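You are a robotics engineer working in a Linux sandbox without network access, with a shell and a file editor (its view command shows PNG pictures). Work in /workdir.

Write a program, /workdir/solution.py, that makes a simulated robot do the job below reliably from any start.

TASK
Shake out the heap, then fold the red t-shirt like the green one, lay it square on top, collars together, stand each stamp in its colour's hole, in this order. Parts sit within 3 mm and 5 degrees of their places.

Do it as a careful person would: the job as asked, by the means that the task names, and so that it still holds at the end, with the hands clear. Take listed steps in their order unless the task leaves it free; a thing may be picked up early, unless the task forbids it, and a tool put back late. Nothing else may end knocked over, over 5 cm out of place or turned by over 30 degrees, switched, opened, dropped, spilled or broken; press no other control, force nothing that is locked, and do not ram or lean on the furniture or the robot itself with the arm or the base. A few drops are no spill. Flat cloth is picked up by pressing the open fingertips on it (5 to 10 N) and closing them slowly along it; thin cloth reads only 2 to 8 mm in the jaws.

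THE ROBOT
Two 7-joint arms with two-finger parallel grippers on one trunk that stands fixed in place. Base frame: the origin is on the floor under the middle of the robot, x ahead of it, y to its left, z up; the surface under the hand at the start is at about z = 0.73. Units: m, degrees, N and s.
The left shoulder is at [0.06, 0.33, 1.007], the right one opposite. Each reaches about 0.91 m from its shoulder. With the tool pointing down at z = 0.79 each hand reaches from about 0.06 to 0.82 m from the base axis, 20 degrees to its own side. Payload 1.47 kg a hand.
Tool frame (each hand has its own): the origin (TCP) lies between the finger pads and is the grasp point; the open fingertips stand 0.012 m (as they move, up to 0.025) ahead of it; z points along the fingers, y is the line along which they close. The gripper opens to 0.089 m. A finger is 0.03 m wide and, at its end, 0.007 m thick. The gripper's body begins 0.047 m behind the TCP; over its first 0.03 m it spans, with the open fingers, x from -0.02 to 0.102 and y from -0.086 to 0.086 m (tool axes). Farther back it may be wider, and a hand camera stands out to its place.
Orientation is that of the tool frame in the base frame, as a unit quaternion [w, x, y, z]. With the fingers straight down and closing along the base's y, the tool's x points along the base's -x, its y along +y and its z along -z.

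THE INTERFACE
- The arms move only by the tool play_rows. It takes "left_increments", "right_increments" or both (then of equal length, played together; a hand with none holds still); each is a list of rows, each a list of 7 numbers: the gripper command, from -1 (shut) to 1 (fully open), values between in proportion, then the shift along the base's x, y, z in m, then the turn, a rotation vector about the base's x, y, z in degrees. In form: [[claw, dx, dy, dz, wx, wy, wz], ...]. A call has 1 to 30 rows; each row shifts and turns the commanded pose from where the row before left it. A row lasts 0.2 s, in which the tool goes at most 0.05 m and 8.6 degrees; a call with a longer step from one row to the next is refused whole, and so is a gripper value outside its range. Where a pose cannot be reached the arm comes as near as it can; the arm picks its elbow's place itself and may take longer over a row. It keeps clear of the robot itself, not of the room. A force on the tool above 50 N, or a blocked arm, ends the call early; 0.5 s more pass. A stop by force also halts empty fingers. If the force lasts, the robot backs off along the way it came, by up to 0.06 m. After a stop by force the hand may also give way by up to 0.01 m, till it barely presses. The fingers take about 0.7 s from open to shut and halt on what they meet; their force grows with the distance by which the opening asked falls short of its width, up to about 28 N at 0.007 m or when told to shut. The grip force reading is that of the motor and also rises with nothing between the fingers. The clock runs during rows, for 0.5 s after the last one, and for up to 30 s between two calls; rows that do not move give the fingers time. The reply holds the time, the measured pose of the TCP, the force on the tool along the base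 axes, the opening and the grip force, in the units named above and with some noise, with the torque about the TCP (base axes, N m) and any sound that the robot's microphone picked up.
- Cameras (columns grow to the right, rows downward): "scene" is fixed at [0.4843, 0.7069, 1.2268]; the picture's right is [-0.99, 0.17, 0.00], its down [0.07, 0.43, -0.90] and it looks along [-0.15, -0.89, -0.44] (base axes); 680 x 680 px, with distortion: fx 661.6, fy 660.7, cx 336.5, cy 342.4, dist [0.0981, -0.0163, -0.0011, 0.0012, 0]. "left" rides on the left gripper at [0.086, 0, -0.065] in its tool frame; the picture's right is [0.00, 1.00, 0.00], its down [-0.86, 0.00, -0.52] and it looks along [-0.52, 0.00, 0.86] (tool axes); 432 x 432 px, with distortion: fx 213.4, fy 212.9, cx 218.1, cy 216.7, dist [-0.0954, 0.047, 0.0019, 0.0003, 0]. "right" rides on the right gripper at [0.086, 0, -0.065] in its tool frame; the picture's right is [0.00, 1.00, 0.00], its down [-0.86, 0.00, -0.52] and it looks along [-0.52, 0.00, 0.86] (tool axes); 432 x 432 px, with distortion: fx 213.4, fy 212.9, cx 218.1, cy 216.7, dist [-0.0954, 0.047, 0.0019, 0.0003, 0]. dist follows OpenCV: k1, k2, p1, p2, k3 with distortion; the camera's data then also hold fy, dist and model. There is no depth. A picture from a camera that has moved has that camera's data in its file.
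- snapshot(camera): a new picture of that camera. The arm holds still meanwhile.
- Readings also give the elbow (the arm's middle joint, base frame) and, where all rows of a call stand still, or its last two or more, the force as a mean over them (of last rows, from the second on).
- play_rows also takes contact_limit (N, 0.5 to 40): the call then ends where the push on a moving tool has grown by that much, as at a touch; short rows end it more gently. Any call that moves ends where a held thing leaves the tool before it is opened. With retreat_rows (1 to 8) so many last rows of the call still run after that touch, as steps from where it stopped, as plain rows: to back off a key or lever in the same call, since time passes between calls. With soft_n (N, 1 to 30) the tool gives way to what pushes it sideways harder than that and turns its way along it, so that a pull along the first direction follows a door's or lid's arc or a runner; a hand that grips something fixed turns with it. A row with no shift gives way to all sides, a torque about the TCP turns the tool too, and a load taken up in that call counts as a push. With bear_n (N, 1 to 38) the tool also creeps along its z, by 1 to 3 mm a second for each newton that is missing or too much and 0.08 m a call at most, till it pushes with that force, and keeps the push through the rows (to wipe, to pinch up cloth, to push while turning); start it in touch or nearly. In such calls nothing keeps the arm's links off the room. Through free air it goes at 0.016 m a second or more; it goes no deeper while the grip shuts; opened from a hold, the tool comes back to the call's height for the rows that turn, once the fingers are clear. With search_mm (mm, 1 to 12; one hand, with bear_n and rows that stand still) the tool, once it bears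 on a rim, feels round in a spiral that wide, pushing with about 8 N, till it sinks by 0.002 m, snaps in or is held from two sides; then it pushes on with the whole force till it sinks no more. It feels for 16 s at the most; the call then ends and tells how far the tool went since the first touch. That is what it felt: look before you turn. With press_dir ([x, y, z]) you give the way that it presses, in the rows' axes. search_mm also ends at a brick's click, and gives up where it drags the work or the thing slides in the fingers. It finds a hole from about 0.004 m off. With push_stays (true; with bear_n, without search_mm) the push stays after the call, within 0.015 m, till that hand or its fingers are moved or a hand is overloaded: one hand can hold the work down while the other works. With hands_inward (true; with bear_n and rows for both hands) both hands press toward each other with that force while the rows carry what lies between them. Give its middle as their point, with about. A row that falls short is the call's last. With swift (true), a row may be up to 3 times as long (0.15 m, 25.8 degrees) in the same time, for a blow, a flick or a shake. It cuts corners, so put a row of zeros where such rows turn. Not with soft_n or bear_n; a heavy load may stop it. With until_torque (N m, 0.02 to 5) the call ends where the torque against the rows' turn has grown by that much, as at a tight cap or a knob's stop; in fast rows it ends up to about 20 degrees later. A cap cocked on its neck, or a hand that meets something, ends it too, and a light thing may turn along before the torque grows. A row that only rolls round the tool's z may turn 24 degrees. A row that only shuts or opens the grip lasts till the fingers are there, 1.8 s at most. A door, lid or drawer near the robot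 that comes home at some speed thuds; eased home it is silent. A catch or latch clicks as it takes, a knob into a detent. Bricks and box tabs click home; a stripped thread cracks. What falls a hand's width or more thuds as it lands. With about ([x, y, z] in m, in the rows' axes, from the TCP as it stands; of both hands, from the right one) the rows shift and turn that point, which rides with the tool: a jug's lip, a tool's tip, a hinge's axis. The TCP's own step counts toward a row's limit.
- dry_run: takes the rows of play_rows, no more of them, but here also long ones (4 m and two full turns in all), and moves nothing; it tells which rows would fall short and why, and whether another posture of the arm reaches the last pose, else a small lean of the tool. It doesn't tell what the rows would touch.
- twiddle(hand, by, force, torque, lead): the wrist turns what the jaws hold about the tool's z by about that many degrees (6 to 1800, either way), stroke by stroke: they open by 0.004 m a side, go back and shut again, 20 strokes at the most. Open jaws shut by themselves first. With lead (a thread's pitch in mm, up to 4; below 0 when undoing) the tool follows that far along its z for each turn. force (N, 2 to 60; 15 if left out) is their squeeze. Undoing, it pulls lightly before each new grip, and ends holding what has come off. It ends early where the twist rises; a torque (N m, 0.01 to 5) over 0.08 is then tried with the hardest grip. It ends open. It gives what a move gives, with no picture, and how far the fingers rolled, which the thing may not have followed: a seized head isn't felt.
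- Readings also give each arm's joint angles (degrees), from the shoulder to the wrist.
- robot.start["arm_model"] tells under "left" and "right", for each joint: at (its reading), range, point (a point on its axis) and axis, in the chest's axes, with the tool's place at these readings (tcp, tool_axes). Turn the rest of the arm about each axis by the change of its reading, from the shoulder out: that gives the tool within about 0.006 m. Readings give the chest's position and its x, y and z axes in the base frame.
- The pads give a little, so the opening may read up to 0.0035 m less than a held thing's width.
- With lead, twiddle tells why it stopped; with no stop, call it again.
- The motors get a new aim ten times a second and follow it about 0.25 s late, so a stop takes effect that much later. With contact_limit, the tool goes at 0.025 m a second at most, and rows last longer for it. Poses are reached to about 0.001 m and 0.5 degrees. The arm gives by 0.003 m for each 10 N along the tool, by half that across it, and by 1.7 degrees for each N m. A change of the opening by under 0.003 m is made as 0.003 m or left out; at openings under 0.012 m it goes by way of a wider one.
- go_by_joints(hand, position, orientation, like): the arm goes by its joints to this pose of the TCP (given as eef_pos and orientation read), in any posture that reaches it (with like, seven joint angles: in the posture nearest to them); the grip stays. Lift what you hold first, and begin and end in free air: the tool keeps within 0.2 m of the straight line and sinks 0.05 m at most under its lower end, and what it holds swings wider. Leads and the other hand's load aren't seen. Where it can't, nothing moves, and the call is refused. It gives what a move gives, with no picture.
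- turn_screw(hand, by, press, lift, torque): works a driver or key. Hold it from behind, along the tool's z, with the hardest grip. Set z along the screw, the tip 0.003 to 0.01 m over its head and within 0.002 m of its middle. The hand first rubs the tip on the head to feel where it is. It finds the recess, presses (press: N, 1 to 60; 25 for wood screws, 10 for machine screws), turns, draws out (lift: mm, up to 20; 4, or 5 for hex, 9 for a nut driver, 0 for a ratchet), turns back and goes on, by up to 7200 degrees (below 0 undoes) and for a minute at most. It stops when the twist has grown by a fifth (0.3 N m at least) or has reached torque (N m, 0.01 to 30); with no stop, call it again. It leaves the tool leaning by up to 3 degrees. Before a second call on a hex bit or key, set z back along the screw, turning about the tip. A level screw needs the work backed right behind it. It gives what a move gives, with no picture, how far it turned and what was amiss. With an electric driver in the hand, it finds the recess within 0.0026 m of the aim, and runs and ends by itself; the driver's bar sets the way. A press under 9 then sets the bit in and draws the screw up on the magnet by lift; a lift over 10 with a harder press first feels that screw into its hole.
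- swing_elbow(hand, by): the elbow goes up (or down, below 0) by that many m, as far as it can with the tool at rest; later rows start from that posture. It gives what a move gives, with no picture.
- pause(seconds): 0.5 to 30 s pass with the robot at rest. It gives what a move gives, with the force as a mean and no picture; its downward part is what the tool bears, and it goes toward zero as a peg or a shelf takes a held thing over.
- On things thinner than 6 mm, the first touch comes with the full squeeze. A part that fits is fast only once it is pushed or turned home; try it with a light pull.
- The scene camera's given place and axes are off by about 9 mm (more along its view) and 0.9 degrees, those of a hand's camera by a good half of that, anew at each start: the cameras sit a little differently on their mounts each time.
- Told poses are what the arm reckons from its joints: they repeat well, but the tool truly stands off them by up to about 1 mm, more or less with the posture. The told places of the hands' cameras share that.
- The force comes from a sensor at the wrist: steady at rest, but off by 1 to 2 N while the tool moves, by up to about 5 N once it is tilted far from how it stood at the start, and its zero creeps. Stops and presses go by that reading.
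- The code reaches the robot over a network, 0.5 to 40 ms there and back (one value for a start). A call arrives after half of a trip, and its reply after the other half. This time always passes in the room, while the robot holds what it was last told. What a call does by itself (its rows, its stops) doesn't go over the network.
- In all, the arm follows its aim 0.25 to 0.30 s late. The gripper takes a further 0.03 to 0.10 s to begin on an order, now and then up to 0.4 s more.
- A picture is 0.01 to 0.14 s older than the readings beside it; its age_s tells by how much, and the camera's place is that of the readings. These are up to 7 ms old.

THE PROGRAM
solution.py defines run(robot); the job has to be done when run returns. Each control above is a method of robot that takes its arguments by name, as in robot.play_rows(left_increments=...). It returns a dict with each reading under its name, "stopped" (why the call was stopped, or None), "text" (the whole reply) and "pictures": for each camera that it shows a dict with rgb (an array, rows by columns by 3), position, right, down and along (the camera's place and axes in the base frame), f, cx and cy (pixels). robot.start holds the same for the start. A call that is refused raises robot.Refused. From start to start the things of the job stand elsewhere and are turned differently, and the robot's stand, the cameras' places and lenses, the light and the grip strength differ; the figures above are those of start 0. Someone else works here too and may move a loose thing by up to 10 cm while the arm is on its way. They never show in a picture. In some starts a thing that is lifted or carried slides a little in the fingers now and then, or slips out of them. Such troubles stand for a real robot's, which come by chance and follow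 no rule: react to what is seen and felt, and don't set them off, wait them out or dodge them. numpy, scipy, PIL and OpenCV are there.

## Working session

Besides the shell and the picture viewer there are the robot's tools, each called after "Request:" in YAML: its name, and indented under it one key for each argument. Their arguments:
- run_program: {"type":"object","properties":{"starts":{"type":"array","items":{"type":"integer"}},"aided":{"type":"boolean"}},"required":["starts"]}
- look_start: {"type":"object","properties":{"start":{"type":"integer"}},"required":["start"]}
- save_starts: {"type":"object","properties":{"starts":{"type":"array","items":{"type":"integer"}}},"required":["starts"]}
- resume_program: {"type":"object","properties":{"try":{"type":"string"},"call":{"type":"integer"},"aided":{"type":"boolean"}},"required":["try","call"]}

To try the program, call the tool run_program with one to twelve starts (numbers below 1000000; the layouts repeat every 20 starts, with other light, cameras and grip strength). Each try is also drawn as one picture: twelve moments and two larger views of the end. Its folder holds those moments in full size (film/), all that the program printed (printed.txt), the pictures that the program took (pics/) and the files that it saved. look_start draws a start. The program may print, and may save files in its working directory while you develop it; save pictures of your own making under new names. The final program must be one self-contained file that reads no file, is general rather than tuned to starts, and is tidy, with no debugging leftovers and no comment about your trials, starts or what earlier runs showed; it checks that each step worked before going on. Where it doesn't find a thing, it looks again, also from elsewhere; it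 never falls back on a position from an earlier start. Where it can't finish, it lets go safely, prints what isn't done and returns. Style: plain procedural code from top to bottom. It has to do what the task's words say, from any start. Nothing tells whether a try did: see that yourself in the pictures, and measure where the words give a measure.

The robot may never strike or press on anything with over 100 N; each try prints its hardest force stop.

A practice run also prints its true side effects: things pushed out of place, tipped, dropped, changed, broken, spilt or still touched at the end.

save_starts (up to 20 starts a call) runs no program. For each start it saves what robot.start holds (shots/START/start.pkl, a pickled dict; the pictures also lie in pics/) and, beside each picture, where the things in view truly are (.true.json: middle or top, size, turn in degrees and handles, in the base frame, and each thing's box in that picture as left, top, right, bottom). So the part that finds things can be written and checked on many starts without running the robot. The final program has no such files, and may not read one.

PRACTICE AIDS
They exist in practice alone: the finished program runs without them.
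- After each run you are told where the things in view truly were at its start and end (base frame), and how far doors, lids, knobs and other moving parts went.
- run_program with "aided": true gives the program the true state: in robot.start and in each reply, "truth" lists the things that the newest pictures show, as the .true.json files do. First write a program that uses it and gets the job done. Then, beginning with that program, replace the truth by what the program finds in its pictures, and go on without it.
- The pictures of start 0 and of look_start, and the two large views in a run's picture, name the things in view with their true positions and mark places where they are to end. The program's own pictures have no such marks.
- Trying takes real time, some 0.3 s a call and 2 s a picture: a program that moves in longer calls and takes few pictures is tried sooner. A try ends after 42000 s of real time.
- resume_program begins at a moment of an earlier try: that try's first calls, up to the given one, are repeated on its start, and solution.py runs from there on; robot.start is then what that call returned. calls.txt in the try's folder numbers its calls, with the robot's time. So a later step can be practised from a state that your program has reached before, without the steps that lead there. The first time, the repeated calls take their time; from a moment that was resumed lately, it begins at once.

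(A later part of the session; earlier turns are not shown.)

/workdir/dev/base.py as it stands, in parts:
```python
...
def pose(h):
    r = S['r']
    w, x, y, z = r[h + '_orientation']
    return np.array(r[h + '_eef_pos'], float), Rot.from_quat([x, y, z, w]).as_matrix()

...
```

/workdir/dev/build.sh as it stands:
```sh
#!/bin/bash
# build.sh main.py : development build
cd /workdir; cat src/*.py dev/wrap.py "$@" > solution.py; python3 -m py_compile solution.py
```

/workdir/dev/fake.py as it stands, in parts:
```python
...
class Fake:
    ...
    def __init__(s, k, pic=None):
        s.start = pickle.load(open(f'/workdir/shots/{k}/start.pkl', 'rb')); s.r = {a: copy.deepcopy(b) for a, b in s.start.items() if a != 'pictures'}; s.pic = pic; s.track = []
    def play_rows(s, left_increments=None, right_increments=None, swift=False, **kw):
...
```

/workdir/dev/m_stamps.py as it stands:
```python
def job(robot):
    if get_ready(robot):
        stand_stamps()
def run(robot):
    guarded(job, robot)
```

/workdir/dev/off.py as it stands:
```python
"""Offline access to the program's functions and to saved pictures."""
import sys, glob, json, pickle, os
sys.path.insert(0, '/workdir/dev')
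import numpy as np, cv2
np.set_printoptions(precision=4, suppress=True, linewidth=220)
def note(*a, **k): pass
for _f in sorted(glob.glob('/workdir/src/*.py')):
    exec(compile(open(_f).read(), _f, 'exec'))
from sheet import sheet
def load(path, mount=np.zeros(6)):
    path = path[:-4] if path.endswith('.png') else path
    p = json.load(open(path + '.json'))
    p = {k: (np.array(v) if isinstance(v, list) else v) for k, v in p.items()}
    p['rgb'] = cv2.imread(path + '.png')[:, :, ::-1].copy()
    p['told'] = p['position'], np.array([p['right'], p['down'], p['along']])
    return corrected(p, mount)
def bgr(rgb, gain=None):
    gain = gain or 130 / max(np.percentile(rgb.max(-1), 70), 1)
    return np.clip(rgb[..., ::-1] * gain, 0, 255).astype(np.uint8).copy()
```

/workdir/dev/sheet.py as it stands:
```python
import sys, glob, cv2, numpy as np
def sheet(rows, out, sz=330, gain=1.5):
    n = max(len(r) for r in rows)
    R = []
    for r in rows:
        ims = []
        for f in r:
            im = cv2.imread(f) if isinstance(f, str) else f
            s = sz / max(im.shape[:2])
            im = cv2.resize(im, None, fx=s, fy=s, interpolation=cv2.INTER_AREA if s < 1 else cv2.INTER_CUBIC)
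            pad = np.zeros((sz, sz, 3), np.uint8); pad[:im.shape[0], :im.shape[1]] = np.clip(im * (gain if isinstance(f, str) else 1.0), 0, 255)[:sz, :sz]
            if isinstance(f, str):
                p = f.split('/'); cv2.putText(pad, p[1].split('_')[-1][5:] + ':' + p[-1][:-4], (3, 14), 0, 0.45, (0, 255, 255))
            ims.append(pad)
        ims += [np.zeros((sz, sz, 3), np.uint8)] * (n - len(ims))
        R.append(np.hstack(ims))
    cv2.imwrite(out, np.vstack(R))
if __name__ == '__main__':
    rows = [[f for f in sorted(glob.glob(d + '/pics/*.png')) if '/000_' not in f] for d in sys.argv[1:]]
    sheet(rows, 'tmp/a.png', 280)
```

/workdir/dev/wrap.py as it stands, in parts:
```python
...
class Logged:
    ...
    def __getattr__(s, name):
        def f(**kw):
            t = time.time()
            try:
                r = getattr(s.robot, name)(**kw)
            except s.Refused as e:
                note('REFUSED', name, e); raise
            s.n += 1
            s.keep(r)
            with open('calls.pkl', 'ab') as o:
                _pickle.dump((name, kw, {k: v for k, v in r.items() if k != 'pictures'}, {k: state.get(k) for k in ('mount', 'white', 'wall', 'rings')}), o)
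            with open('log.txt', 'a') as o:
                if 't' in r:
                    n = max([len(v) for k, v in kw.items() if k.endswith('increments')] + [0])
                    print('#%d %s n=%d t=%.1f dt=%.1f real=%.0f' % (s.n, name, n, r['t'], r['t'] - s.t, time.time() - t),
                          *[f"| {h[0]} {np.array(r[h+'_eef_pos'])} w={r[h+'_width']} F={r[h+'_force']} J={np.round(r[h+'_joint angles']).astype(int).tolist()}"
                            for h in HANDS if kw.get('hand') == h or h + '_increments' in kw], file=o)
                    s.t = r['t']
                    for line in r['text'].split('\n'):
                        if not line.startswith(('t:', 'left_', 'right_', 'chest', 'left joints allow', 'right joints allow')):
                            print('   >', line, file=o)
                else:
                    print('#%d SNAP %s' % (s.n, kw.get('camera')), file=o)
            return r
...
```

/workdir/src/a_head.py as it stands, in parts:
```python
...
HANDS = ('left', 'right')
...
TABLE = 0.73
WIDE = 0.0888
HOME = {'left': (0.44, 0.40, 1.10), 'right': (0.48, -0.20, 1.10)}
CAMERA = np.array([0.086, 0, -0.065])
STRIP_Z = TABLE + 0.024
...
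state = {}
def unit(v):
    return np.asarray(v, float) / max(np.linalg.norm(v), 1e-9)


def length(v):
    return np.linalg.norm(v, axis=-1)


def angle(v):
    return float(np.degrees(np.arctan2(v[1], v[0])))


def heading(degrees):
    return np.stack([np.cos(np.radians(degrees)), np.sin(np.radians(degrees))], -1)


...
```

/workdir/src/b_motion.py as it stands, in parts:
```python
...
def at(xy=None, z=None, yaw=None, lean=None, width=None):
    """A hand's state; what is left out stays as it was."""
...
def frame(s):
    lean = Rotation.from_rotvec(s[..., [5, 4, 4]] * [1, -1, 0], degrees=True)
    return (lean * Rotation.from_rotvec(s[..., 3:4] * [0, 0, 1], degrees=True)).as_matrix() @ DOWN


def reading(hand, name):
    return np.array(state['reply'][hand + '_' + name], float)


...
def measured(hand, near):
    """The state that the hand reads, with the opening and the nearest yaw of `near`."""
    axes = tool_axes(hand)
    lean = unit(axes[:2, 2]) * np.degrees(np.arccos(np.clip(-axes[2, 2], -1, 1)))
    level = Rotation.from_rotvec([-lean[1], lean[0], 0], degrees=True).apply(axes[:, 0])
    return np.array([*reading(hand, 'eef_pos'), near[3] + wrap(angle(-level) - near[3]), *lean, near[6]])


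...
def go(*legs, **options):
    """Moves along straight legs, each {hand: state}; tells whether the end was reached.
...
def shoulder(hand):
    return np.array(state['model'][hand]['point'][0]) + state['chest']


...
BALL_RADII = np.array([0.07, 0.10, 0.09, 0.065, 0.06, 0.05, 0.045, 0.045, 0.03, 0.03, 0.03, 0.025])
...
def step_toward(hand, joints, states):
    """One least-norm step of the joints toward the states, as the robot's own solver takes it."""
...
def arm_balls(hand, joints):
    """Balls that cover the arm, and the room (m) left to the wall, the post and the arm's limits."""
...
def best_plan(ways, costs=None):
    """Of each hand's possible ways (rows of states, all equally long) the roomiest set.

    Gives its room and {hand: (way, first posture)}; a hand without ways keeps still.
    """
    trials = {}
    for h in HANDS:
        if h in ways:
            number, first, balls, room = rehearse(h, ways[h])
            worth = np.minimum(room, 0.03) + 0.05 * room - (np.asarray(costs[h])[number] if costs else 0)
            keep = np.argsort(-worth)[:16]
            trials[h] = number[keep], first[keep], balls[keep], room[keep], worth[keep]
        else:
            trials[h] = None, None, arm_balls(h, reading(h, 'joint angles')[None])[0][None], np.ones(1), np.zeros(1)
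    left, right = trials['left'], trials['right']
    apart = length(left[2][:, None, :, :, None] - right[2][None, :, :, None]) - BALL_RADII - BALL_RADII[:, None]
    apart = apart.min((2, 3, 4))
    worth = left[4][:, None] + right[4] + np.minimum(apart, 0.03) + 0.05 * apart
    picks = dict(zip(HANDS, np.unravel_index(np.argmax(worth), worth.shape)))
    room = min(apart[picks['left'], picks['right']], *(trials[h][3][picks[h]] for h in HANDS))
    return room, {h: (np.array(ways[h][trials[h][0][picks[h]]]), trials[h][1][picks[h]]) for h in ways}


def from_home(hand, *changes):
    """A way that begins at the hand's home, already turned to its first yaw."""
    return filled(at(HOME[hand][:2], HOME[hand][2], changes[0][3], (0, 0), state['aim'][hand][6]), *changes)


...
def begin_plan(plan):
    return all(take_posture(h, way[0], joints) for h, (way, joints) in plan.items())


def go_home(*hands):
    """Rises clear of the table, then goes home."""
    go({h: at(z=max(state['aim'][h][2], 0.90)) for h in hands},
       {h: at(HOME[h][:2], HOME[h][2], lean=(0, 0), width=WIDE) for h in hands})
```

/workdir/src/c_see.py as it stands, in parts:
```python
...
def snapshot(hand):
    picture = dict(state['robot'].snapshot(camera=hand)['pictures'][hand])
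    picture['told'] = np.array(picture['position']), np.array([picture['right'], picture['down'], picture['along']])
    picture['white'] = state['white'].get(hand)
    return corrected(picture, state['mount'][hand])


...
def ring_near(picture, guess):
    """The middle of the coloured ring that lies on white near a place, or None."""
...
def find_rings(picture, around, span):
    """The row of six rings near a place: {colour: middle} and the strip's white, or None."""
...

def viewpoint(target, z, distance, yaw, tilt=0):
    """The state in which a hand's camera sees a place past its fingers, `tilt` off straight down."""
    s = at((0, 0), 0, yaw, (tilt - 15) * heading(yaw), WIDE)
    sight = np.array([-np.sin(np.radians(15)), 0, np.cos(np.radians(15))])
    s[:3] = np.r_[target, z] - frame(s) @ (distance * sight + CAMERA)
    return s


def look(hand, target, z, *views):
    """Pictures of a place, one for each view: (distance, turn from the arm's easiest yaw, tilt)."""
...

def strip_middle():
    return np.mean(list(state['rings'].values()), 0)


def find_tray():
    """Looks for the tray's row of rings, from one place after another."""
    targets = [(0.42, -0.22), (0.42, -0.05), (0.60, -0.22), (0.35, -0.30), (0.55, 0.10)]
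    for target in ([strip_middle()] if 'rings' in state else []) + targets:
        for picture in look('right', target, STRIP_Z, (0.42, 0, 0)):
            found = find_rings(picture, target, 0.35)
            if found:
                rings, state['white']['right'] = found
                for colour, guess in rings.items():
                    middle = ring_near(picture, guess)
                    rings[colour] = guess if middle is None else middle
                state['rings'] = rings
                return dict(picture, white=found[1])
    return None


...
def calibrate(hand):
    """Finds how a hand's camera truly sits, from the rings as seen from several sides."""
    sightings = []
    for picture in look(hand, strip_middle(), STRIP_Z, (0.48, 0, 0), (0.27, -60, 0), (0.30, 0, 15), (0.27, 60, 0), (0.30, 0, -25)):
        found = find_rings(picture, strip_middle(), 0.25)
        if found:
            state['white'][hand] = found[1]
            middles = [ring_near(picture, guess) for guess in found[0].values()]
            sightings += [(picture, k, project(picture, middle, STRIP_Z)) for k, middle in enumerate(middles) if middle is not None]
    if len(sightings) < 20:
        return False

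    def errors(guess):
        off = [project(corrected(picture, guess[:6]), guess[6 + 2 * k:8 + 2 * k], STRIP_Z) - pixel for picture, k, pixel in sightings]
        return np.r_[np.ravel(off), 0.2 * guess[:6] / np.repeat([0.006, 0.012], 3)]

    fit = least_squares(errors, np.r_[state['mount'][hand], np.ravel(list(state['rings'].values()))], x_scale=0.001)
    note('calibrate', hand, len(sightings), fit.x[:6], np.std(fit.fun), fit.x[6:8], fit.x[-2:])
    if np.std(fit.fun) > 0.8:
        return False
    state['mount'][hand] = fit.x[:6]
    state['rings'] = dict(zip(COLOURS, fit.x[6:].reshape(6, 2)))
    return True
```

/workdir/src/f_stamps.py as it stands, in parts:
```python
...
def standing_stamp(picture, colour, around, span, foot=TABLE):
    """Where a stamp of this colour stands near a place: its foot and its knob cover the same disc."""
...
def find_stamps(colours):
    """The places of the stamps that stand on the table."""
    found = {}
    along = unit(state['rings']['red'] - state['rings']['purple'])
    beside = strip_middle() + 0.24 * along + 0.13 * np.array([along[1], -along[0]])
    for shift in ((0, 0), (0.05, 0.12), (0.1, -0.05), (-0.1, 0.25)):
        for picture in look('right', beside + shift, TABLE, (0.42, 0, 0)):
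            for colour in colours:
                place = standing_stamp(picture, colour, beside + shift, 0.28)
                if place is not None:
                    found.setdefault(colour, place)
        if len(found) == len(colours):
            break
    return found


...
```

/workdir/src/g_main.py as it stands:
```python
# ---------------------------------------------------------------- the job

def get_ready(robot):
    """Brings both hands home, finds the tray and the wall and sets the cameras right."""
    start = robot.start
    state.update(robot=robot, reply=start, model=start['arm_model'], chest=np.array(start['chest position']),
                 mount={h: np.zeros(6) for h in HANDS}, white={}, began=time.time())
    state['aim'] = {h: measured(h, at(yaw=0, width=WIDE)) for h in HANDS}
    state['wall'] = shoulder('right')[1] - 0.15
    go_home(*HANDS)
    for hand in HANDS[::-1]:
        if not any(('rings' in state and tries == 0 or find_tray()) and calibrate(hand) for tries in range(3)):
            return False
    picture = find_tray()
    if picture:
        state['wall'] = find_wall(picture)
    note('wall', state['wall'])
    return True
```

```bash
cd /workdir && python3 - <<'EOF'
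s=open('src/c_see.py').read()
i=s.index('def viewpoint'); j=s.index('def strip_middle')
s=s[:i]+'''def look(hand, target, z, distance, turn=0, tilt=0):
    """A picture of a place from above, past the fingers, or None.

    The hand is turned by `turn` from the arm's easiest yaw and tilted by `tilt` from where
    the camera looks straight down; it yields from both as far as the arm needs.
    """
    away = unit(np.asarray(target) - shoulder(hand)[:2])
    sight = np.array([-np.sin(np.radians(15)), 0, np.cos(np.radians(15))])
    ways, costs = [], []
    for extra in (0, -20, 20, -45, 45):
        for lean in (0, -12, 12, 24, 36):
            yaw = angle(away) + 180 + turn + extra
            s = at((0, 0), 0, yaw, (tilt - 15) * heading(yaw) + lean * away, WIDE)
            s[:3] = np.r_[target, z] - frame(s) @ (distance * sight + CAMERA)
            ways.append(from_home(hand, s))
            costs.append(2e-4 * abs(extra) + 5e-4 * abs(lean))
    room, plan = best_plan({hand: ways}, {hand: costs})
    note('look', hand, target, room, plan[hand][0][1], plan[hand][1].round())
    if room < -0.01 or not begin_plan(plan):
        return None
    go({hand: plan[hand][0][1]}, {'rows': 2})
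    picture = snapshot(hand)
    go_home(hand)
    return picture


'''+s[j:]
s=s.replace("""        for picture in look('right', target, STRIP_Z, (0.42, 0, 0)):
            found = find_rings(picture, target, 0.35)
            if found:
                rings, state['white']['right'] = found
                for colour, guess in rings.items():
                    middle = ring_near(picture, guess)
                    rings[colour] = guess if middle is None else middle
                state['rings'] = rings
                return dict(picture, white=found[1])
""","""        picture = look('right', target, STRIP_Z, 0.42)
        found = picture and find_rings(picture, target, 0.35)
        if found:
            rings, state['white']['right'] = found
            for colour, guess in rings.items():
                middle = ring_near(picture, guess)
                rings[colour] = guess if middle is None else middle
            state['rings'] = rings
            return dict(picture, white=found[1])
""")
s=s.replace("""    for picture in look(hand, strip_middle(), STRIP_Z, (0.48, 0, 0), (0.27, -60, 0), (0.30, 0, 15), (0.27, 60, 0), (0.30, 0, -25)):
        found = find_rings(picture, strip_middle(), 0.25)
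""","""    for view in ((0.50, 0, 0), (0.25, -90, 0), (0.28, 0, 15), (0.25, 90, 0), (0.30, 0, -20)):
        picture = look(hand, strip_middle(), STRIP_Z, *view)
        found = picture and find_rings(picture, strip_middle(), 0.25)
""")
open('src/c_see.py','w').write(s)
s=open('src/f_stamps.py').read()
s=s.replace("""        for picture in look('right', beside + shift, TABLE, (0.42, 0, 0)):
            for colour in colours:
                place = standing_stamp(picture, colour, beside + shift, 0.28)
                if place is not None:
                    found.setdefault(colour, place)
""","""        picture = look('right', beside + shift, TABLE, 0.42)
        for colour in colours if picture else ():
            place = standing_stamp(picture, colour, beside + shift, 0.28)
            if place is not None:
                found.setdefault(colour, place)
""")
open('src/f_stamps.py','w').write(s)
s=open('src/b_motion.py').read()
s=s.replace("keep = np.argsort(-worth)[:16]","keep = np.argsort(-worth)[:30 if len(ways) == 2 else 300]")
open('src/b_motion.py','w').write(s)
EOF
sed -i "s/'right': (0.48, -0.20, 1.10)/'right': (0.52, -0.27, 1.12)/" src/a_head.py
cat > dev/kfake.py <<'EOF'
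"""Kinematic stand-in robot on top of the program's own arm model (no pictures of its own)."""
import copy
from off import *
class Refused(Exception): pass
class KFake:
    Refused = Refused
    def __init__(s, k):
        s.start = pickle.load(open(f'/workdir/shots/{k}/start.pkl', 'rb'))
        s.r = {a: copy.deepcopy(b) for a, b in s.start.items() if a not in ('pictures', 'arm_model')}
        state.update(model=s.start['arm_model'], chest=np.array(s.start['chest position']))
        s.q = {h: np.array(s.r[h + '_joint angles'])[None] for h in HANDS}
        s.p = {h: np.array(s.r[h + '_eef_pos'], float) for h in HANDS}
        s.R = {h: Rotation.from_quat(np.roll(s.r[h + '_orientation'], -1)) for h in HANDS}
        s.w = {h: WIDE for h in HANDS}
        s.worst = []
    def state_of(s, h):
        axes = s.R[h].as_matrix()
        lean = unit(axes[:2, 2]) * np.degrees(np.arccos(np.clip(-axes[2, 2], -1, 1)))
        level = Rotation.from_rotvec([-lean[1], lean[0], 0], degrees=True).apply(axes[:, 0])
        return np.array([[*s.p[h], angle(-level), *lean, 0]])
    def reply(s, text='', stopped=None):
        r = s.r = dict(s.r, text=text, stopped=stopped)
        for h in HANDS:
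            r[h + '_eef_pos'] = s.p[h].tolist(); r[h + '_orientation'] = np.roll(s.R[h].as_quat(), 1).tolist()
            r[h + '_joint angles'] = s.q[h][0].tolist(); r[h + '_width'] = s.width(h)
        return r
    def width(s, h): return max(s.w[h], 0.004)
    def row(s, kw): pass
    def play_rows(s, left_increments=None, right_increments=None, swift=False, **kw):
        rows = {h: r for h, r in zip(HANDS, (left_increments, right_increments)) if r}
        n = len(next(iter(rows.values()))); assert 1 <= n <= 30 and all(len(r) == n for r in rows.values())
        for i in range(n):
            for h in rows:
                row = np.array(rows[h][i]); f = 3 if swift else 1
                assert length(row[1:4]) <= 0.05 * f and length(row[4:]) <= 8.6 * f and -1 <= row[0] <= 1, row
                s.p[h] = s.p[h] + row[1:4]; s.R[h] = Rotation.from_rotvec(row[4:], degrees=True) * s.R[h]; s.w[h] = (row[0] + 1) * WIDE / 2
                for _ in range(2): s.q[h] = step_toward(h, s.q[h], s.state_of(h))
            b = {h: arm_balls(h, s.q[h]) for h in HANDS}
            apart = (length(b['left'][0][0][:, None] - b['right'][0][0]) - BALL_RADII - BALL_RADII[:, None]).min()
            s.worst.append((b['left'][1][0], b['right'][1][0], apart, max(length(b[h][0][0, -1] - s.p[h]) for h in HANDS)))
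            s.r['t'] += 0.2
            stop = s.row(dict(kw, swift=swift))
            if stop: return s.reply('', stop)
        s.r['t'] += 0.5
        return s.reply()
    def go_by_joints(s, hand, position, orientation, like):
        s.p[hand] = np.array(position); s.R[hand] = Rotation.from_quat(np.roll(orientation, -1)); s.q[hand] = np.array(like)[None]
        s.r['t'] += 3
        return s.reply()
    def pause(s, seconds): return s.reply()
    def camera(s, h):
        p = dict(s.start['pictures'][h]); R = s.R[h].as_matrix()
        a = np.radians(31.2)
        p.update(position=s.p[h] + R @ CAMERA, right=R[:, 1], down=R @ [-np.cos(a), 0, -np.sin(a)], along=R @ [-np.sin(a), 0, np.cos(a)])
        return p
    def snapshot(s, camera): return dict(pictures={camera: s.camera(camera)})
EOF
python3 - <<'EOF'
import sys,time; sys.path.insert(0,'/workdir/dev')
import off
from kfake import *
off.note=lambda *a: print('  ',*[round(v,3) if isinstance(v,float) else v for v in a])
for k in (3,13,15):
    robot=KFake(k); st=robot.start
    state.update(robot=robot,reply=st,mount={h:np.zeros(6) for h in HANDS},white={},wall=-0.48)
    state['aim']={h: measured(h, at(yaw=0,width=WIDE)) for h in HANDS}
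    go_home(*HANDS)
    t=np.array([0.367,-0.125-0.2*(k==13)])
    look('right',(0.42,-0.22),STRIP_Z,0.42)
    for h in HANDS[::-1]:
        for view in ((0.50, 0, 0), (0.25, -90, 0), (0.28, 0, 15), (0.25, 90, 0), (0.30, 0, -20)): look(h,t,STRIP_Z,*view)
    print(np.min(robot.worst,0),np.max(robot.worst,0)[3])
EOF
```

```text
   look right (0.42, -0.22) 0.061 [  0.3566  -0.2394   1.089  196.9953  14.3449   4.3844   0.0888] [-24.  -2.  30.  94.   1.  88. -10.]
   look right [ 0.367 -0.125] 0.061 [  0.3119  -0.1618   1.169  213.7417  12.4732   8.3318   0.0888] [-24.  -2.  30.  94.   1.  88. -27.]
   look right [ 0.367 -0.125] 0.061 [  0.3302  -0.0699   0.919  123.7417   8.3318 -12.4732   0.0888] [-24.  -2.  30.  94.   1.  88.  63.]
   look right [ 0.367 -0.125] 0.061 [  0.3557  -0.1325   0.9595 213.7417   0.       0.       0.0888] [-24.  -2.  30.  94.   1.  88. -27.]
   look right [ 0.367 -0.125] 0.061 [  0.4038  -0.1801   0.919  303.7417  -8.3318  12.4732   0.0888] [ -24.   -2.   30.   94.    1.   88. -117.]
   look right [ 0.367 -0.125] 0.041 [  0.3405  -0.2582   0.9333 258.7417   6.8331  34.3265   0.0888] [-24.  -2.  30.  94.   1.  88. -72.]
   look left [ 0.367 -0.125] 0.102 [  0.33    -0.0701   1.169  123.9999   8.3879 -12.4356   0.0888] [ 44. -26. -42. 112. -17.  87. -50.]
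   look left [ 0.367 -0.125] 0.069 [  0.4219  -0.088    0.919   33.9999 -12.4356  -8.3879   0.0888] [  44.  -26.  -42.  112.  -17.   87. -140.]
   look left [ 0.367 -0.125] 0.11 [  0.3594  -0.1138   0.9595 123.9999   0.       0.       0.0888] [ 44. -26. -42. 112. -17.  87. -50.]
   look left [ 0.367 -0.125] 0.089 [  0.3121  -0.162    0.919  213.9999  12.4356   8.3879   0.0888] [ 20. -20. -24. 113.  -8.  85.  31.]
   look left [ 0.367 -0.125] 0.042 [  0.2911  -0.0124   0.9333 123.9999  19.5717 -29.0164   0.0888] [-65. -26.  42. 112.  17.  87. -83.]
[-0.0119  0.0074  0.0929  0.    ] 0.00010332913256232032
   look right (0.42, -0.22) 0.06 [  0.3567  -0.2394   1.089  197.0054  14.3442   4.3869   0.0888] [-24.  -2.  30.  94.   1.  88. -10.]
   look right [ 0.367 -0.325] 0.06 [  0.3008  -0.3261   1.169  180.9517  14.9979   0.2492   0.0888] [-24.  -2.  30.  94.   1.  88.   6.]
   look right [ 0.367 -0.325] 0.044 [  0.3659  -0.2588   0.919   90.9517   0.2492 -14.9979   0.0888] [ 7. -2. -0. 94. -0. 88. 96.]
   look right [ 0.367 -0.325] 0.036 [  0.3535  -0.3252   0.9595 180.9517   0.       0.       0.0888] [ 7. -2. -0. 94. -0. 88.  6.]
   look right [ 0.367 -0.325] 0.032 [  0.4146  -0.3711   0.919  315.9517 -10.7813  10.429    0.0888] [ -54.   -4.   59.   94.    3.   88. -131.]
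   look right [ 0.367 -0.325] 0.048 [  0.3118  -0.2275   0.949  135.9517  13.1581 -24.5336   0.0888] [-24.  -2.  30.  94.   1.  88.  51.]
   look left [ 0.367 -0.325] 0.027 [  0.3029  -0.1882   1.1461 115.116   11.4602 -24.4472   0.0888] [ 44. -26. -42. 112. -17.  87. -59.]
   look left [ 0.367 -0.325] 0.042 [  0.4115  -0.2647   0.9152  25.116   -8.4883 -17.2322   0.0888] [  44.  -26.  -42.  112.  -17.   87. -149.]
   look left [ 0.367 -0.325] 0.074 [  0.3433  -0.2743   0.9522 115.116    5.0934 -10.8654   0.0888] [ 20. -20. -24. 113.  -8.  85. -68.]
   look left [ 0.367 -0.325] 0.039 [  0.2922  -0.3207   0.9152 205.116   18.6752  -4.4986   0.0888] [ 20. -20. -24. 113.  -8.  85.  22.]
   look left [ 0.367 -0.325] 0.073 [  0.3094  -0.2021   0.9333 115.116   14.8558 -31.6908   0.0888] [ 44. -26. -42. 112. -17.  87. -59.]
[-0.0146 -0.1379  0.0266  0.    ] 0.00015327065161834481
   look right (0.42, -0.22) 0.061 [  0.3566  -0.2394   1.089  196.9908  14.3453   4.3833   0.0888] [-24.  -2.  30.  94.   1.  88. -10.]
   look right [ 0.367 -0.125] 0.061 [  0.3119  -0.1618   1.169  213.7331  12.4745   8.3299   0.0888] [-24.  -2.  30.  94.   1.  88. -27.]
   look right [ 0.367 -0.125] 0.061 [  0.3302  -0.0699   0.919  123.7331   8.3299 -12.4745   0.0888] [-24.  -2.  30.  94.   1.  88.  63.]
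   look right [ 0.367 -0.125] 0.061 [  0.3557  -0.1325   0.9595 213.7331   0.       0.       0.0888] [-24.  -2.  30.  94.   1.  88. -27.]
   look right [ 0.367 -0.125] 0.061 [  0.4038  -0.1801   0.919  303.7331  -8.3299  12.4745   0.0888] [ -24.   -2.   30.   94.    1.   88. -117.]
   look right [ 0.367 -0.125] 0.041 [  0.3405  -0.2582   0.9333 258.7331   6.8383  34.3255   0.0888] [-24.  -2.  30.  94.   1.  88. -72.]
   look left [ 0.367 -0.125] 0.102 [  0.3299  -0.0701   1.169  124.0085   8.3897 -12.4343   0.0888] [ 44. -26. -42. 112. -17.  87. -50.]
   look left [ 0.367 -0.125] 0.069 [  0.4219  -0.0879   0.919   34.0085 -12.4343  -8.3897   0.0888] [  44.  -26.  -42.  112.  -17.   87. -140.]
   look left [ 0.367 -0.125] 0.11 [  0.3594  -0.1138   0.9595 124.0085   0.       0.       0.0888] [ 44. -26. -42. 112. -17.  87. -50.]
   look left [ 0.367 -0.125] 0.089 [  0.3121  -0.1621   0.919  214.0085  12.4343   8.3897   0.0888] [ 20. -20. -24. 113.  -8.  85.  31.]
   look left [ 0.367 -0.125] 0.042 [  0.2911  -0.0125   0.9333 124.0085  19.5761 -29.0134   0.0888] [-65. -26.  42. 112.  17.  87. -83.]
[-0.0077  0.0054  0.0929  0.    ] 0.000103487626193142
```

```bash
cd /workdir && python3 - <<'EOF'
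s=open('src/g_main.py').read()
s=s.replace("""    go_home(*HANDS)
""","""    for hand, side in zip(HANDS, (-1, 1)):
        unwind = 40 * side * np.sign(reading(hand, 'joint angles')[6])
        go({hand: at(HOME[hand][:2], HOME[hand][2], state['aim'][hand][3] + unwind)})
""")
open('src/g_main.py','w').write(s)
EOF
python3 - <<'EOF'
import sys,time; sys.path.insert(0,'/workdir/dev')
import off
from kfake import *
for k in range(20):
    robot=KFake(k); st=robot.start
    state.update(robot=robot,reply=st,mount={h:np.zeros(6) for h in HANDS},white={},wall=-0.48-0.2*(k==13))
    state['aim']={h: measured(h, at(yaw=0,width=WIDE)) for h in HANDS}
    for hand, side in zip(HANDS, (-1, 1)):
        unwind = 40 * side * np.sign(reading(hand, 'joint angles')[6])
        go({hand: at(HOME[hand][:2], HOME[hand][2], state['aim'][hand][3] + unwind)})
    print(k,np.min(robot.worst,0)[:3],np.array(robot.worst)[0,:3],robot.q['left'].round(),robot.q['right'].round())
EOF
```

```text
0 [ 0.061  -0.017   0.2013] [ 0.07   -0.017   0.2013] [[  14.  -19.  -20.  113.   -6.   85. -145.]] [[-92. -31.  75.  92.  30.  96. 124.]]
1 [ 0.0617 -0.0095  0.1741] [ 0.071  -0.0095  0.1741] [[  15.  -19.  -21.  113.   -7.   85. -144.]] [[-92. -31.  75.  92.  30.  96. 123.]]
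2 [0.061  0.0368 0.2763] [0.0687 0.0368 0.2763] [[  13.  -19.  -19.  113.   -6.   85. -145.]] [[-55.  -4.  60.  94.   3.  88. 145.]]
3 [0.0644 0.0452 0.2605] [0.0688 0.0452 0.2605] [[  20.  -20.  -25.  113.   -8.   85. -143.]] [[-74.  -8.  75.  94.   8.  89. 141.]]
4 [0.0543 0.0374 0.2824] [0.0543 0.0374 0.2824] [[  10.  -18.  -16.  113.   -5.   85. -145.]] [[-71.  -8.  73.  94.   8.  88. 141.]]
5 [0.0602 0.0473 0.256 ] [0.0691 0.0473 0.256 ] [[  11.  -18.  -18.  113.   -6.   85. -145.]] [[-73.  -9.  74.  94.   9.  89. 140.]]
6 [0.0599 0.0326 0.2844] [0.0702 0.0326 0.2844] [[  11.  -18.  -18.  113.   -6.   85. -145.]] [[-55.  -4.  60.  94.   3.  88. 145.]]
7 [0.0571 0.0191 0.2043] [0.0607 0.0191 0.2043] [[   6.  -18.  -14.  113.   -4.   85. -146.]] [[  13.   -2.   -6.   94.   -0.   88. -133.]]
8 [0.0473 0.035  0.2835] [0.052  0.035  0.2835] [[ -14.  -17.    3.  113.    1.   85. -151.]] [[-70.  -7.  72.  94.   7.  88. 142.]]
9 [ 0.0584 -0.0064  0.3289] [ 0.0602 -0.0064  0.3289] [[   9.  -18.  -16.  113.   -5.   85. -146.]] [[-52.  -4.  57.  94.   3.  88. 145.]]
10 [0.0578 0.0167 0.2225] [0.0578 0.0167 0.2225] [[  10.  -18.  -17.  113.   -5.   85. -145.]] [[  13.   -2.   -6.   94.   -0.   88. -133.]]
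11 [0.0642 0.047  0.253 ] [0.0715 0.047  0.253 ] [[  19.  -20.  -24.  113.   -8.   85. -143.]] [[-66.  -6.  69.  94.   6.  88. 143.]]
12 [0.0652 0.032  0.2777] [0.0741 0.032  0.2777] [[  21.  -20.  -25.  113.   -8.   85. -142.]] [[-50.  -3.  55.  94.   3.  88. 145.]]
13 [0.0642 0.0582 0.2959] [0.0846 0.0621 0.2959] [[  19.  -19.  -24.  113.   -8.   85. -143.]] [[-37.  -3.  43.  94.   2.  88. 146.]]
14 [0.0559 0.0388 0.2855] [0.0664 0.0388 0.2855] [[   4.  -18.  -12.  113.   -4.   85. -147.]] [[-57.  -4.  62.  94.   4.  88. 145.]]
15 [0.0543 0.0242 0.2632] [0.0543 0.0242 0.2632] [[  27.  -21.  -30.  113.  -10.   86. -141.]] [[  13.   -2.   -5.   94.   -0.   88. -132.]]
16 [0.052  0.0238 0.3007] [0.052  0.0238 0.3007] [[   9.  -18.  -16.  113.   -5.   85. -146.]] [[-49.  -3.  55.  94.   3.  88. 145.]]
17 [0.055  0.0393 0.2752] [0.0686 0.0393 0.2752] [[   2.  -18.  -10.  113.   -3.   85. -148.]] [[-55.  -4.  60.  94.   3.  88. 145.]]
18 [0.0609 0.0346 0.2048] [0.0722 0.0346 0.2048] [[  14.  -19.  -20.  113.   -6.   85. -145.]] [[-68.  -7.  70.  94.   6.  88. 142.]]
19 [0.0645 0.0316 0.2387] [0.0683 0.0316 0.2387] [[  20.  -20.  -25.  113.   -8.   85. -143.]] [[-65.  -6.  69.  94.   6.  88. 143.]]
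```

```bash
cd /workdir && dev/build.sh dev/m_stamps.py
```

```text
(no output)
```

Request:
run_program:
  starts: [0,1,2,3,4,5]
  aided: true

```text
start 0: the program ran to its end; ended at 284 s after 162 calls; force stops 0; side effects: none; picture: runs/007_start0/film.png
truly, at the start (base frame, m): red t-shirt middle [0.429, 0.168, 0.758], its own corners (two of the hem, then the upper outer ends) [[0.465, 0.223, 0.732], [0.373, 0.222, 0.732], [0.338, 0.201, 0.731], [0.52, 0.186, 0.731]], the middle of its top edge [0.379, 0.08, 0.732], 20% lying open; red peg stamp middle [0.68, -0.219, 0.758], turned -70.0 degrees; orange peg stamp middle [0.627, -0.098, 0.758], turned -68.0 degrees; yellow peg stamp middle [0.665, -0.285, 0.758], turned -101.0 degrees; green peg stamp middle [0.601, -0.187, 0.758], turned -107.0 degrees; blue peg stamp middle [0.586, -0.362, 0.758], turned -116.0 degrees; purple peg stamp middle [0.552, -0.259, 0.758], turned -94.0 degrees; folded green t-shirt middle [0.367, -0.268, 0.744], turned -91.0 degrees; gift tray middle [0.367, -0.245, 0.742], turned -90.0 degrees
truly, at the end (base frame, m): red t-shirt middle [0.429, 0.168, 0.758], its own corners (two of the hem, then the upper outer ends) [[0.465, 0.223, 0.732], [0.373, 0.222, 0.732], [0.338, 0.201, 0.731], [0.52, 0.186, 0.731]], the middle of its top edge [0.379, 0.08, 0.732], 20% lying open; red peg stamp middle [0.485, -0.124, 0.762], turned -70.0 degrees; orange peg stamp middle [0.439, -0.122, 0.762], turned -69.0 degrees; yellow peg stamp middle [0.392, -0.12, 0.762], turned -102.0 degrees; green peg stamp middle [0.347, -0.119, 0.762], turned -48.0 degrees; blue peg stamp middle [0.586, -0.362, 0.758], turned -116.0 degrees; purple peg stamp middle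 [0.552, -0.259, 0.758], turned -94.0 degrees; folded green t-shirt middle [0.366, -0.26, 0.744], turned -93.0 degrees; gift tray middle [0.366, -0.237, 0.742], turned -92.0 degrees

start 1: the program ran to its end; ended at 286 s after 166 calls; force stops 0; side effects: none; picture: runs/007_start1/film.png
truly, at the start (base frame, m): red t-shirt middle [0.419, 0.15, 0.758], its own corners (two of the hem, then the upper outer ends) [[0.406, 0.085, 0.732], [0.491, 0.122, 0.732], [0.515, 0.154, 0.731], [0.341, 0.099, 0.731]], the middle of its top edge [0.431, 0.251, 0.732], 20% lying open; red peg stamp middle [0.674, -0.138, 0.758], turned -116.0 degrees; orange peg stamp middle [0.596, -0.18, 0.758], turned -115.0 degrees; yellow peg stamp middle [0.611, -0.41, 0.758], turned -53.0 degrees; green peg stamp middle [0.647, -0.181, 0.758], turned -102.0 degrees; blue peg stamp middle [0.67, -0.327, 0.758], turned -118.0 degrees; purple peg stamp middle [0.574, -0.279, 0.758], turned -124.0 degrees; folded green t-shirt middle [0.367, -0.268, 0.744], turned -91.0 degrees; gift tray middle [0.367, -0.245, 0.742], turned -90.0 degrees
truly, at the end (base frame, m): red t-shirt middle [0.419, 0.15, 0.758], its own corners (two of the hem, then the upper outer ends) [[0.406, 0.085, 0.732], [0.491, 0.122, 0.732], [0.515, 0.154, 0.731], [0.341, 0.099, 0.731]], the middle of its top edge [0.431, 0.251, 0.732], 20% lying open; red peg stamp middle [0.479, -0.127, 0.762], turned -118.0 degrees; orange peg stamp middle [0.432, -0.127, 0.762], turned -115.0 degrees; yellow peg stamp middle [0.611, -0.41, 0.758], turned -53.0 degrees; green peg stamp middle [0.647, -0.181, 0.758], turned -102.0 degrees; blue peg stamp middle [0.67, -0.327, 0.758], turned -118.0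 degrees; purple peg stamp middle [0.574, -0.279, 0.758], turned -124.0 degrees; folded green t-shirt middle [0.363, -0.266, 0.744], turned -92.0 degrees; gift tray middle [0.363, -0.243, 0.742], turned -91.0 degrees

start 2: the program ran to its end; ended at 261 s after 147 calls; force stops 0; side effects: none; picture: runs/007_start2/film.png
truly, at the start (base frame, m): red t-shirt middle [0.431, 0.154, 0.758], its own corners (two of the hem, then the upper outer ends) [[0.489, 0.124, 0.732], [0.478, 0.215, 0.732], [0.454, 0.248, 0.731], [0.458, 0.065, 0.731]], the middle of its top edge [0.337, 0.194, 0.732], 20% lying open; red peg stamp middle [0.644, -0.242, 0.758], turned -57.0 degrees; orange peg stamp middle [0.686, -0.157, 0.758], turned -102.0 degrees; yellow peg stamp middle [0.659, -0.292, 0.758], turned -124.0 degrees; green peg stamp middle [0.598, -0.227, 0.758], turned -54.0 degrees; blue peg stamp middle [0.578, -0.345, 0.758], turned -60.0 degrees; purple peg stamp middle [0.608, -0.128, 0.758], turned -67.0 degrees; folded green t-shirt middle [0.367, -0.268, 0.744], turned -91.0 degrees; gift tray middle [0.367, -0.245, 0.742], turned -90.0 degrees
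truly, at the end (base frame, m): red t-shirt middle [0.431, 0.154, 0.758], its own corners (two of the hem, then the upper outer ends) [[0.489, 0.124, 0.732], [0.478, 0.215, 0.732], [0.454, 0.248, 0.731], [0.458, 0.065, 0.731]], the middle of its top edge [0.337, 0.194, 0.732], 20% lying open; red peg stamp middle [0.476, -0.134, 0.762], turned -57.0 degrees; orange peg stamp middle [0.431, -0.135, 0.762], turned -102.0 degrees; yellow peg stamp middle [0.385, -0.133, 0.762], turned -95.0 degrees; green peg stamp middle [0.598, -0.227, 0.758], turned -54.0 degrees; blue peg stamp middle [0.578, -0.345, 0.758], turned -60.0 degrees; purple peg stamp middle [0.608, -0.128, 0.758], turned -67.0 degrees; folded green t-shirt middle [0.362, -0.273, 0.744], turned -92.0 degrees; gift tray middle [0.361, -0.25, 0.742], turned -91.0 degrees

start 3: the program ran to its end; ended at 209 s after 120 calls; force stops 0; side effects: none; picture: runs/007_start3/film.png
truly, at the start (base frame, m): red t-shirt middle [0.426, 0.15, 0.758], its own corners (two of the hem, then the upper outer ends) [[0.455, 0.091, 0.732], [0.5, 0.171, 0.732], [0.5, 0.211, 0.731], [0.394, 0.062, 0.731]], the middle of its top edge [0.375, 0.238, 0.732], 20% lying open; red peg stamp middle [0.61, -0.211, 0.758], turned -121.0 degrees; orange peg stamp middle [0.632, -0.151, 0.758], turned -101.0 degrees; yellow peg stamp middle [0.666, -0.366, 0.758], turned -96.0 degrees; green peg stamp middle [0.634, -0.105, 0.758], turned -56.0 degrees; blue peg stamp middle [0.66, -0.218, 0.758], turned -57.0 degrees; purple peg stamp middle [0.549, -0.267, 0.758], turned -120.0 degrees; folded green t-shirt middle [0.367, -0.268, 0.744], turned -91.0 degrees; gift tray middle [0.367, -0.245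, 0.742], turned -90.0 degrees
truly, at the end (base frame, m): red t-shirt middle [0.426, 0.15, 0.758], its own corners (two of the hem, then the upper outer ends) [[0.455, 0.091, 0.732], [0.5, 0.171, 0.732], [0.5, 0.211, 0.731], [0.394, 0.062, 0.731]], the middle of its top edge [0.375, 0.238, 0.732], 20% lying open; red peg stamp middle [0.481, -0.129, 0.762], turned -121.0 degrees; orange peg stamp middle [0.434, -0.129, 0.762], turned -99.0 degrees; yellow peg stamp middle [0.389, -0.13, 0.762], turned -123.0 degrees; green peg stamp middle [0.634, -0.105, 0.758], turned -56.0 degrees; blue peg stamp middle [0.66, -0.218, 0.758], turned -57.0 degrees; purple peg stamp middle [0.251, -0.131, 0.762], turned -118.0 degrees; folded green t-shirt middle [0.367, -0.27, 0.744], turned -91.0 degrees; gift tray middle [0.366, -0.246, 0.742], turned -90.0 degrees

start 4: the program ran to its end; ended at 270 s after 136 calls; force stops 0; side effects: none; picture: runs/007_start4/film.png
truly, at the start (base frame, m): red t-shirt middle [0.432, 0.164, 0.758], its own corners (two of the hem, then the upper outer ends) [[0.492, 0.191, 0.732], [0.413, 0.238, 0.732], [0.373, 0.239, 0.731], [0.519, 0.129, 0.731]], the middle of its top edge [0.343, 0.115, 0.732], 20% lying open; red peg stamp middle [0.636, -0.302, 0.758], turned -106.0 degrees; orange peg stamp middle [0.608, -0.185, 0.758], turned -75.0 degrees; yellow peg stamp middle [0.623, -0.356, 0.758], turned -76.0 degrees; green peg stamp middle [0.58, -0.127, 0.758], turned -65.0 degrees; blue peg stamp middle [0.579, -0.309, 0.758], turned -61.0 degrees; purple peg stamp middle [0.684, -0.109, 0.758], turned -106.0 degrees; folded green t-shirt middle [0.367, -0.268, 0.744], turned -91.0 degrees; gift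 tray middle [0.367, -0.245, 0.742], turned -90.0 degrees
truly, at the end (base frame, m): red t-shirt middle [0.432, 0.164, 0.758], its own corners (two of the hem, then the upper outer ends) [[0.492, 0.191, 0.732], [0.413, 0.238, 0.732], [0.373, 0.239, 0.731], [0.519, 0.129, 0.731]], the middle of its top edge [0.343, 0.115, 0.732], 20% lying open; red peg stamp middle [0.458, -0.116, 0.763], turned -117.0 degrees; orange peg stamp middle [0.427, -0.126, 0.762], turned -77.0 degrees; yellow peg stamp middle [0.382, -0.127, 0.762], turned -122.0 degrees; green peg stamp middle [0.336, -0.128, 0.762], turned -5.0 degrees; blue peg stamp middle [0.579, -0.309, 0.758], turned -61.0 degrees; purple peg stamp middle [0.243, -0.131, 0.762], turned -30.0 degrees; folded green t-shirt middle [0.363, -0.268, 0.744], turned -90.0 degrees; gift tray middle [0.362, -0.245, 0.742], turned -89.0 degrees

start 5: the program ran to its end; ended at 203 s after 122 calls; force stops 0; side effects: none; picture: runs/007_start5/film.png
truly, at the start (base frame, m): red t-shirt middle [0.438, 0.165, 0.757], its own corners (two of the hem, then the upper outer ends) [[0.446, 0.172, 0.731], [0.389, 0.158, 0.731], [0.35, 0.149, 0.732], [0.527, 0.186, 0.731]], the middle of its top edge [0.338, 0.204, 0.733], 24% lying open; red peg stamp middle [0.622, -0.308, 0.758], turned -60.0 degrees; orange peg stamp middle [0.607, -0.135, 0.758], turned -109.0 degrees; yellow peg stamp middle [0.672, -0.285, 0.758], turned -65.0 degrees; green peg stamp middle [0.663, -0.197, 0.758], turned -120.0 degrees; blue peg stamp middle [0.659, -0.378, 0.758], turned -113.0 degrees; purple peg stamp middle [0.618, -0.256, 0.758], turned -79.0 degrees; folded green t-shirt middle [0.367, -0.268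, 0.744], turned -91.0 degrees; gift tray middle [0.367, -0.245, 0.742], turned -90.0 degrees
truly, at the end (base frame, m): red t-shirt middle [0.438, 0.165, 0.757], its own corners (two of the hem, then the upper outer ends) [[0.446, 0.172, 0.731], [0.389, 0.158, 0.731], [0.35, 0.149, 0.732], [0.527, 0.186, 0.731]], the middle of its top edge [0.338, 0.204, 0.733], 24% lying open; red peg stamp middle [0.609, -0.334, 0.741], turned -26.0 degrees; orange peg stamp middle [0.435, -0.128, 0.762], turned -109.0 degrees; yellow peg stamp middle [0.673, -0.283, 0.758], turned -67.0 degrees; green peg stamp middle [0.663, -0.197, 0.758], turned -120.0 degrees; blue peg stamp middle [0.659, -0.378, 0.758], turned -113.0 degrees; purple peg stamp middle [0.646, -0.272, 0.741], turned 19.0 degrees; folded green t-shirt middle [0.367, -0.268, 0.744], turned -91.0 degrees; gift tray middle [0.367, -0.245, 0.742], turned -90.0 degrees
```

Request:
run_program:
  starts: [9,13,15]
  aided: true

```text
start 9: the program ran to its end; ended at 247 s after 140 calls; force stops 0; side effects: none; picture: runs/008_start9/film.png
truly, at the start (base frame, m): red t-shirt middle [0.429, 0.168, 0.758], its own corners (two of the hem, then the upper outer ends) [[0.464, 0.223, 0.732], [0.373, 0.221, 0.732], [0.338, 0.2, 0.731], [0.52, 0.187, 0.731]], the middle of its top edge [0.38, 0.079, 0.732], 20% lying open; red peg stamp middle [0.649, -0.256, 0.758], turned -62.0 degrees; orange peg stamp middle [0.613, -0.182, 0.758], turned -95.0 degrees; yellow peg stamp middle [0.549, -0.263, 0.758], turned -68.0 degrees; green peg stamp middle [0.602, -0.138, 0.758], turned -70.0 degrees; blue peg stamp middle [0.659, -0.38, 0.758], turned -50.0 degrees; purple peg stamp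 middle [0.561, -0.19, 0.758], turned -109.0 degrees; folded green t-shirt middle [0.367, -0.268, 0.744], turned -91.0 degrees; gift tray middle [0.367, -0.245, 0.742], turned -90.0 degrees
truly, at the end (base frame, m): red t-shirt middle [0.429, 0.168, 0.758], its own corners (two of the hem, then the upper outer ends) [[0.464, 0.223, 0.732], [0.373, 0.221, 0.732], [0.338, 0.2, 0.731], [0.52, 0.187, 0.731]], the middle of its top edge [0.38, 0.079, 0.732], 20% lying open; red peg stamp middle [0.483, -0.133, 0.762], turned -61.0 degrees; orange peg stamp middle [0.435, -0.131, 0.762], turned -97.0 degrees; yellow peg stamp middle [0.39, -0.131, 0.762], turned -68.0 degrees; green peg stamp middle [0.602, -0.138, 0.758], turned -70.0 degrees; blue peg stamp middle [0.659, -0.38, 0.758], turned -50.0 degrees; purple peg stamp middle [0.253, -0.128, 0.762], turned -103.0 degrees; folded green t-shirt middle [0.365, -0.27, 0.744], turned -93.0 degrees; gift tray middle [0.365, -0.247, 0.742], turned -91.0 degrees

start 13: the program ran to its end; ended at 112 s after 50 calls; force stops 0; side effects: none; picture: runs/008_start13/film.png
truly, at the start (base frame, m): red t-shirt middle [0.438, -0.047, 0.757], its own corners (two of the hem, then the upper outer ends) [[0.448, -0.047, 0.731], [0.396, -0.02, 0.731], [0.361, -0.001, 0.732], [0.519, -0.09, 0.731]], the middle of its top edge [0.388, 0.048, 0.733], 25% lying open; red peg stamp middle [0.674, -0.532, 0.758], turned -102.0 degrees; orange peg stamp middle [0.596, -0.331, 0.758], turned -73.0 degrees; yellow peg stamp middle [0.571, -0.586, 0.758], turned -121.0 degrees; green peg stamp middle [0.662, -0.432, 0.758], turned -88.0 degrees; blue peg stamp middle [0.549, -0.486, 0.758], turned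 -53.0 degrees; purple peg stamp middle [0.597, -0.478, 0.758], turned -76.0 degrees; folded green t-shirt middle [0.368, -0.468, 0.744], turned -91.0 degrees; gift tray middle [0.367, -0.445, 0.742], turned -90.0 degrees
truly, at the end (base frame, m): red t-shirt middle [0.438, -0.047, 0.757], its own corners (two of the hem, then the upper outer ends) [[0.448, -0.047, 0.731], [0.396, -0.02, 0.731], [0.361, -0.001, 0.732], [0.519, -0.09, 0.731]], the middle of its top edge [0.388, 0.048, 0.733], 25% lying open; red peg stamp middle [0.674, -0.532, 0.758], turned -102.0 degrees; orange peg stamp middle [0.596, -0.331, 0.758], turned -73.0 degrees; yellow peg stamp middle [0.571, -0.586, 0.758], turned -121.0 degrees; green peg stamp middle [0.662, -0.432, 0.758], turned -88.0 degrees; blue peg stamp middle [0.549, -0.486, 0.758], turned -53.0 degrees; purple peg stamp middle [0.597, -0.478, 0.758], turned -76.0 degrees; gift tray middle [0.367, -0.445, 0.742], turned -90.0 degrees

start 15: the program ran to its end; ended at 259 s after 126 calls; force stops 0; side effects: none; picture: runs/008_start15/film.png
truly, at the start (base frame, m): red t-shirt middle [0.415, 0.145, 0.757], its own corners (two of the hem, then the upper outer ends) [[0.414, 0.134, 0.731], [0.443, 0.186, 0.731], [0.463, 0.22, 0.732], [0.369, 0.065, 0.731]], the middle of its top edge [0.511, 0.191, 0.733], 24% lying open; red peg stamp middle [0.648, -0.192, 0.758], turned -68.0 degrees; orange peg stamp middle [0.576, -0.123, 0.758], turned -80.0 degrees; yellow peg stamp middle [0.612, -0.259, 0.758], turned -74.0 degrees; green peg stamp middle [0.601, -0.205, 0.758], turned -81.0 degrees; blue peg stamp middle [0.682, -0.266, 0.758], turned -51.0 degrees; purple peg stamp middle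 [0.651, -0.144, 0.758], turned -103.0 degrees; folded green t-shirt middle [0.367, -0.268, 0.744], turned -91.0 degrees; gift tray middle [0.367, -0.245, 0.742], turned -90.0 degrees
truly, at the end (base frame, m): red t-shirt middle [0.415, 0.145, 0.757], its own corners (two of the hem, then the upper outer ends) [[0.414, 0.134, 0.731], [0.443, 0.186, 0.731], [0.463, 0.22, 0.732], [0.369, 0.065, 0.731]], the middle of its top edge [0.511, 0.191, 0.733], 24% lying open; red peg stamp middle [0.487, -0.103, 0.764], turned -25.0 degrees; orange peg stamp middle [0.435, -0.12, 0.762], turned -77.0 degrees; yellow peg stamp middle [0.39, -0.12, 0.762], turned -72.0 degrees; green peg stamp middle [0.601, -0.205, 0.758], turned -81.0 degrees; blue peg stamp middle [0.682, -0.266, 0.758], turned -51.0 degrees; purple peg stamp middle [0.252, -0.119, 0.762], turned -163.0 degrees; folded green t-shirt middle [0.368, -0.26, 0.744], turned -91.0 degrees; gift tray middle [0.367, -0.237, 0.742], turned -90.0 degrees
```

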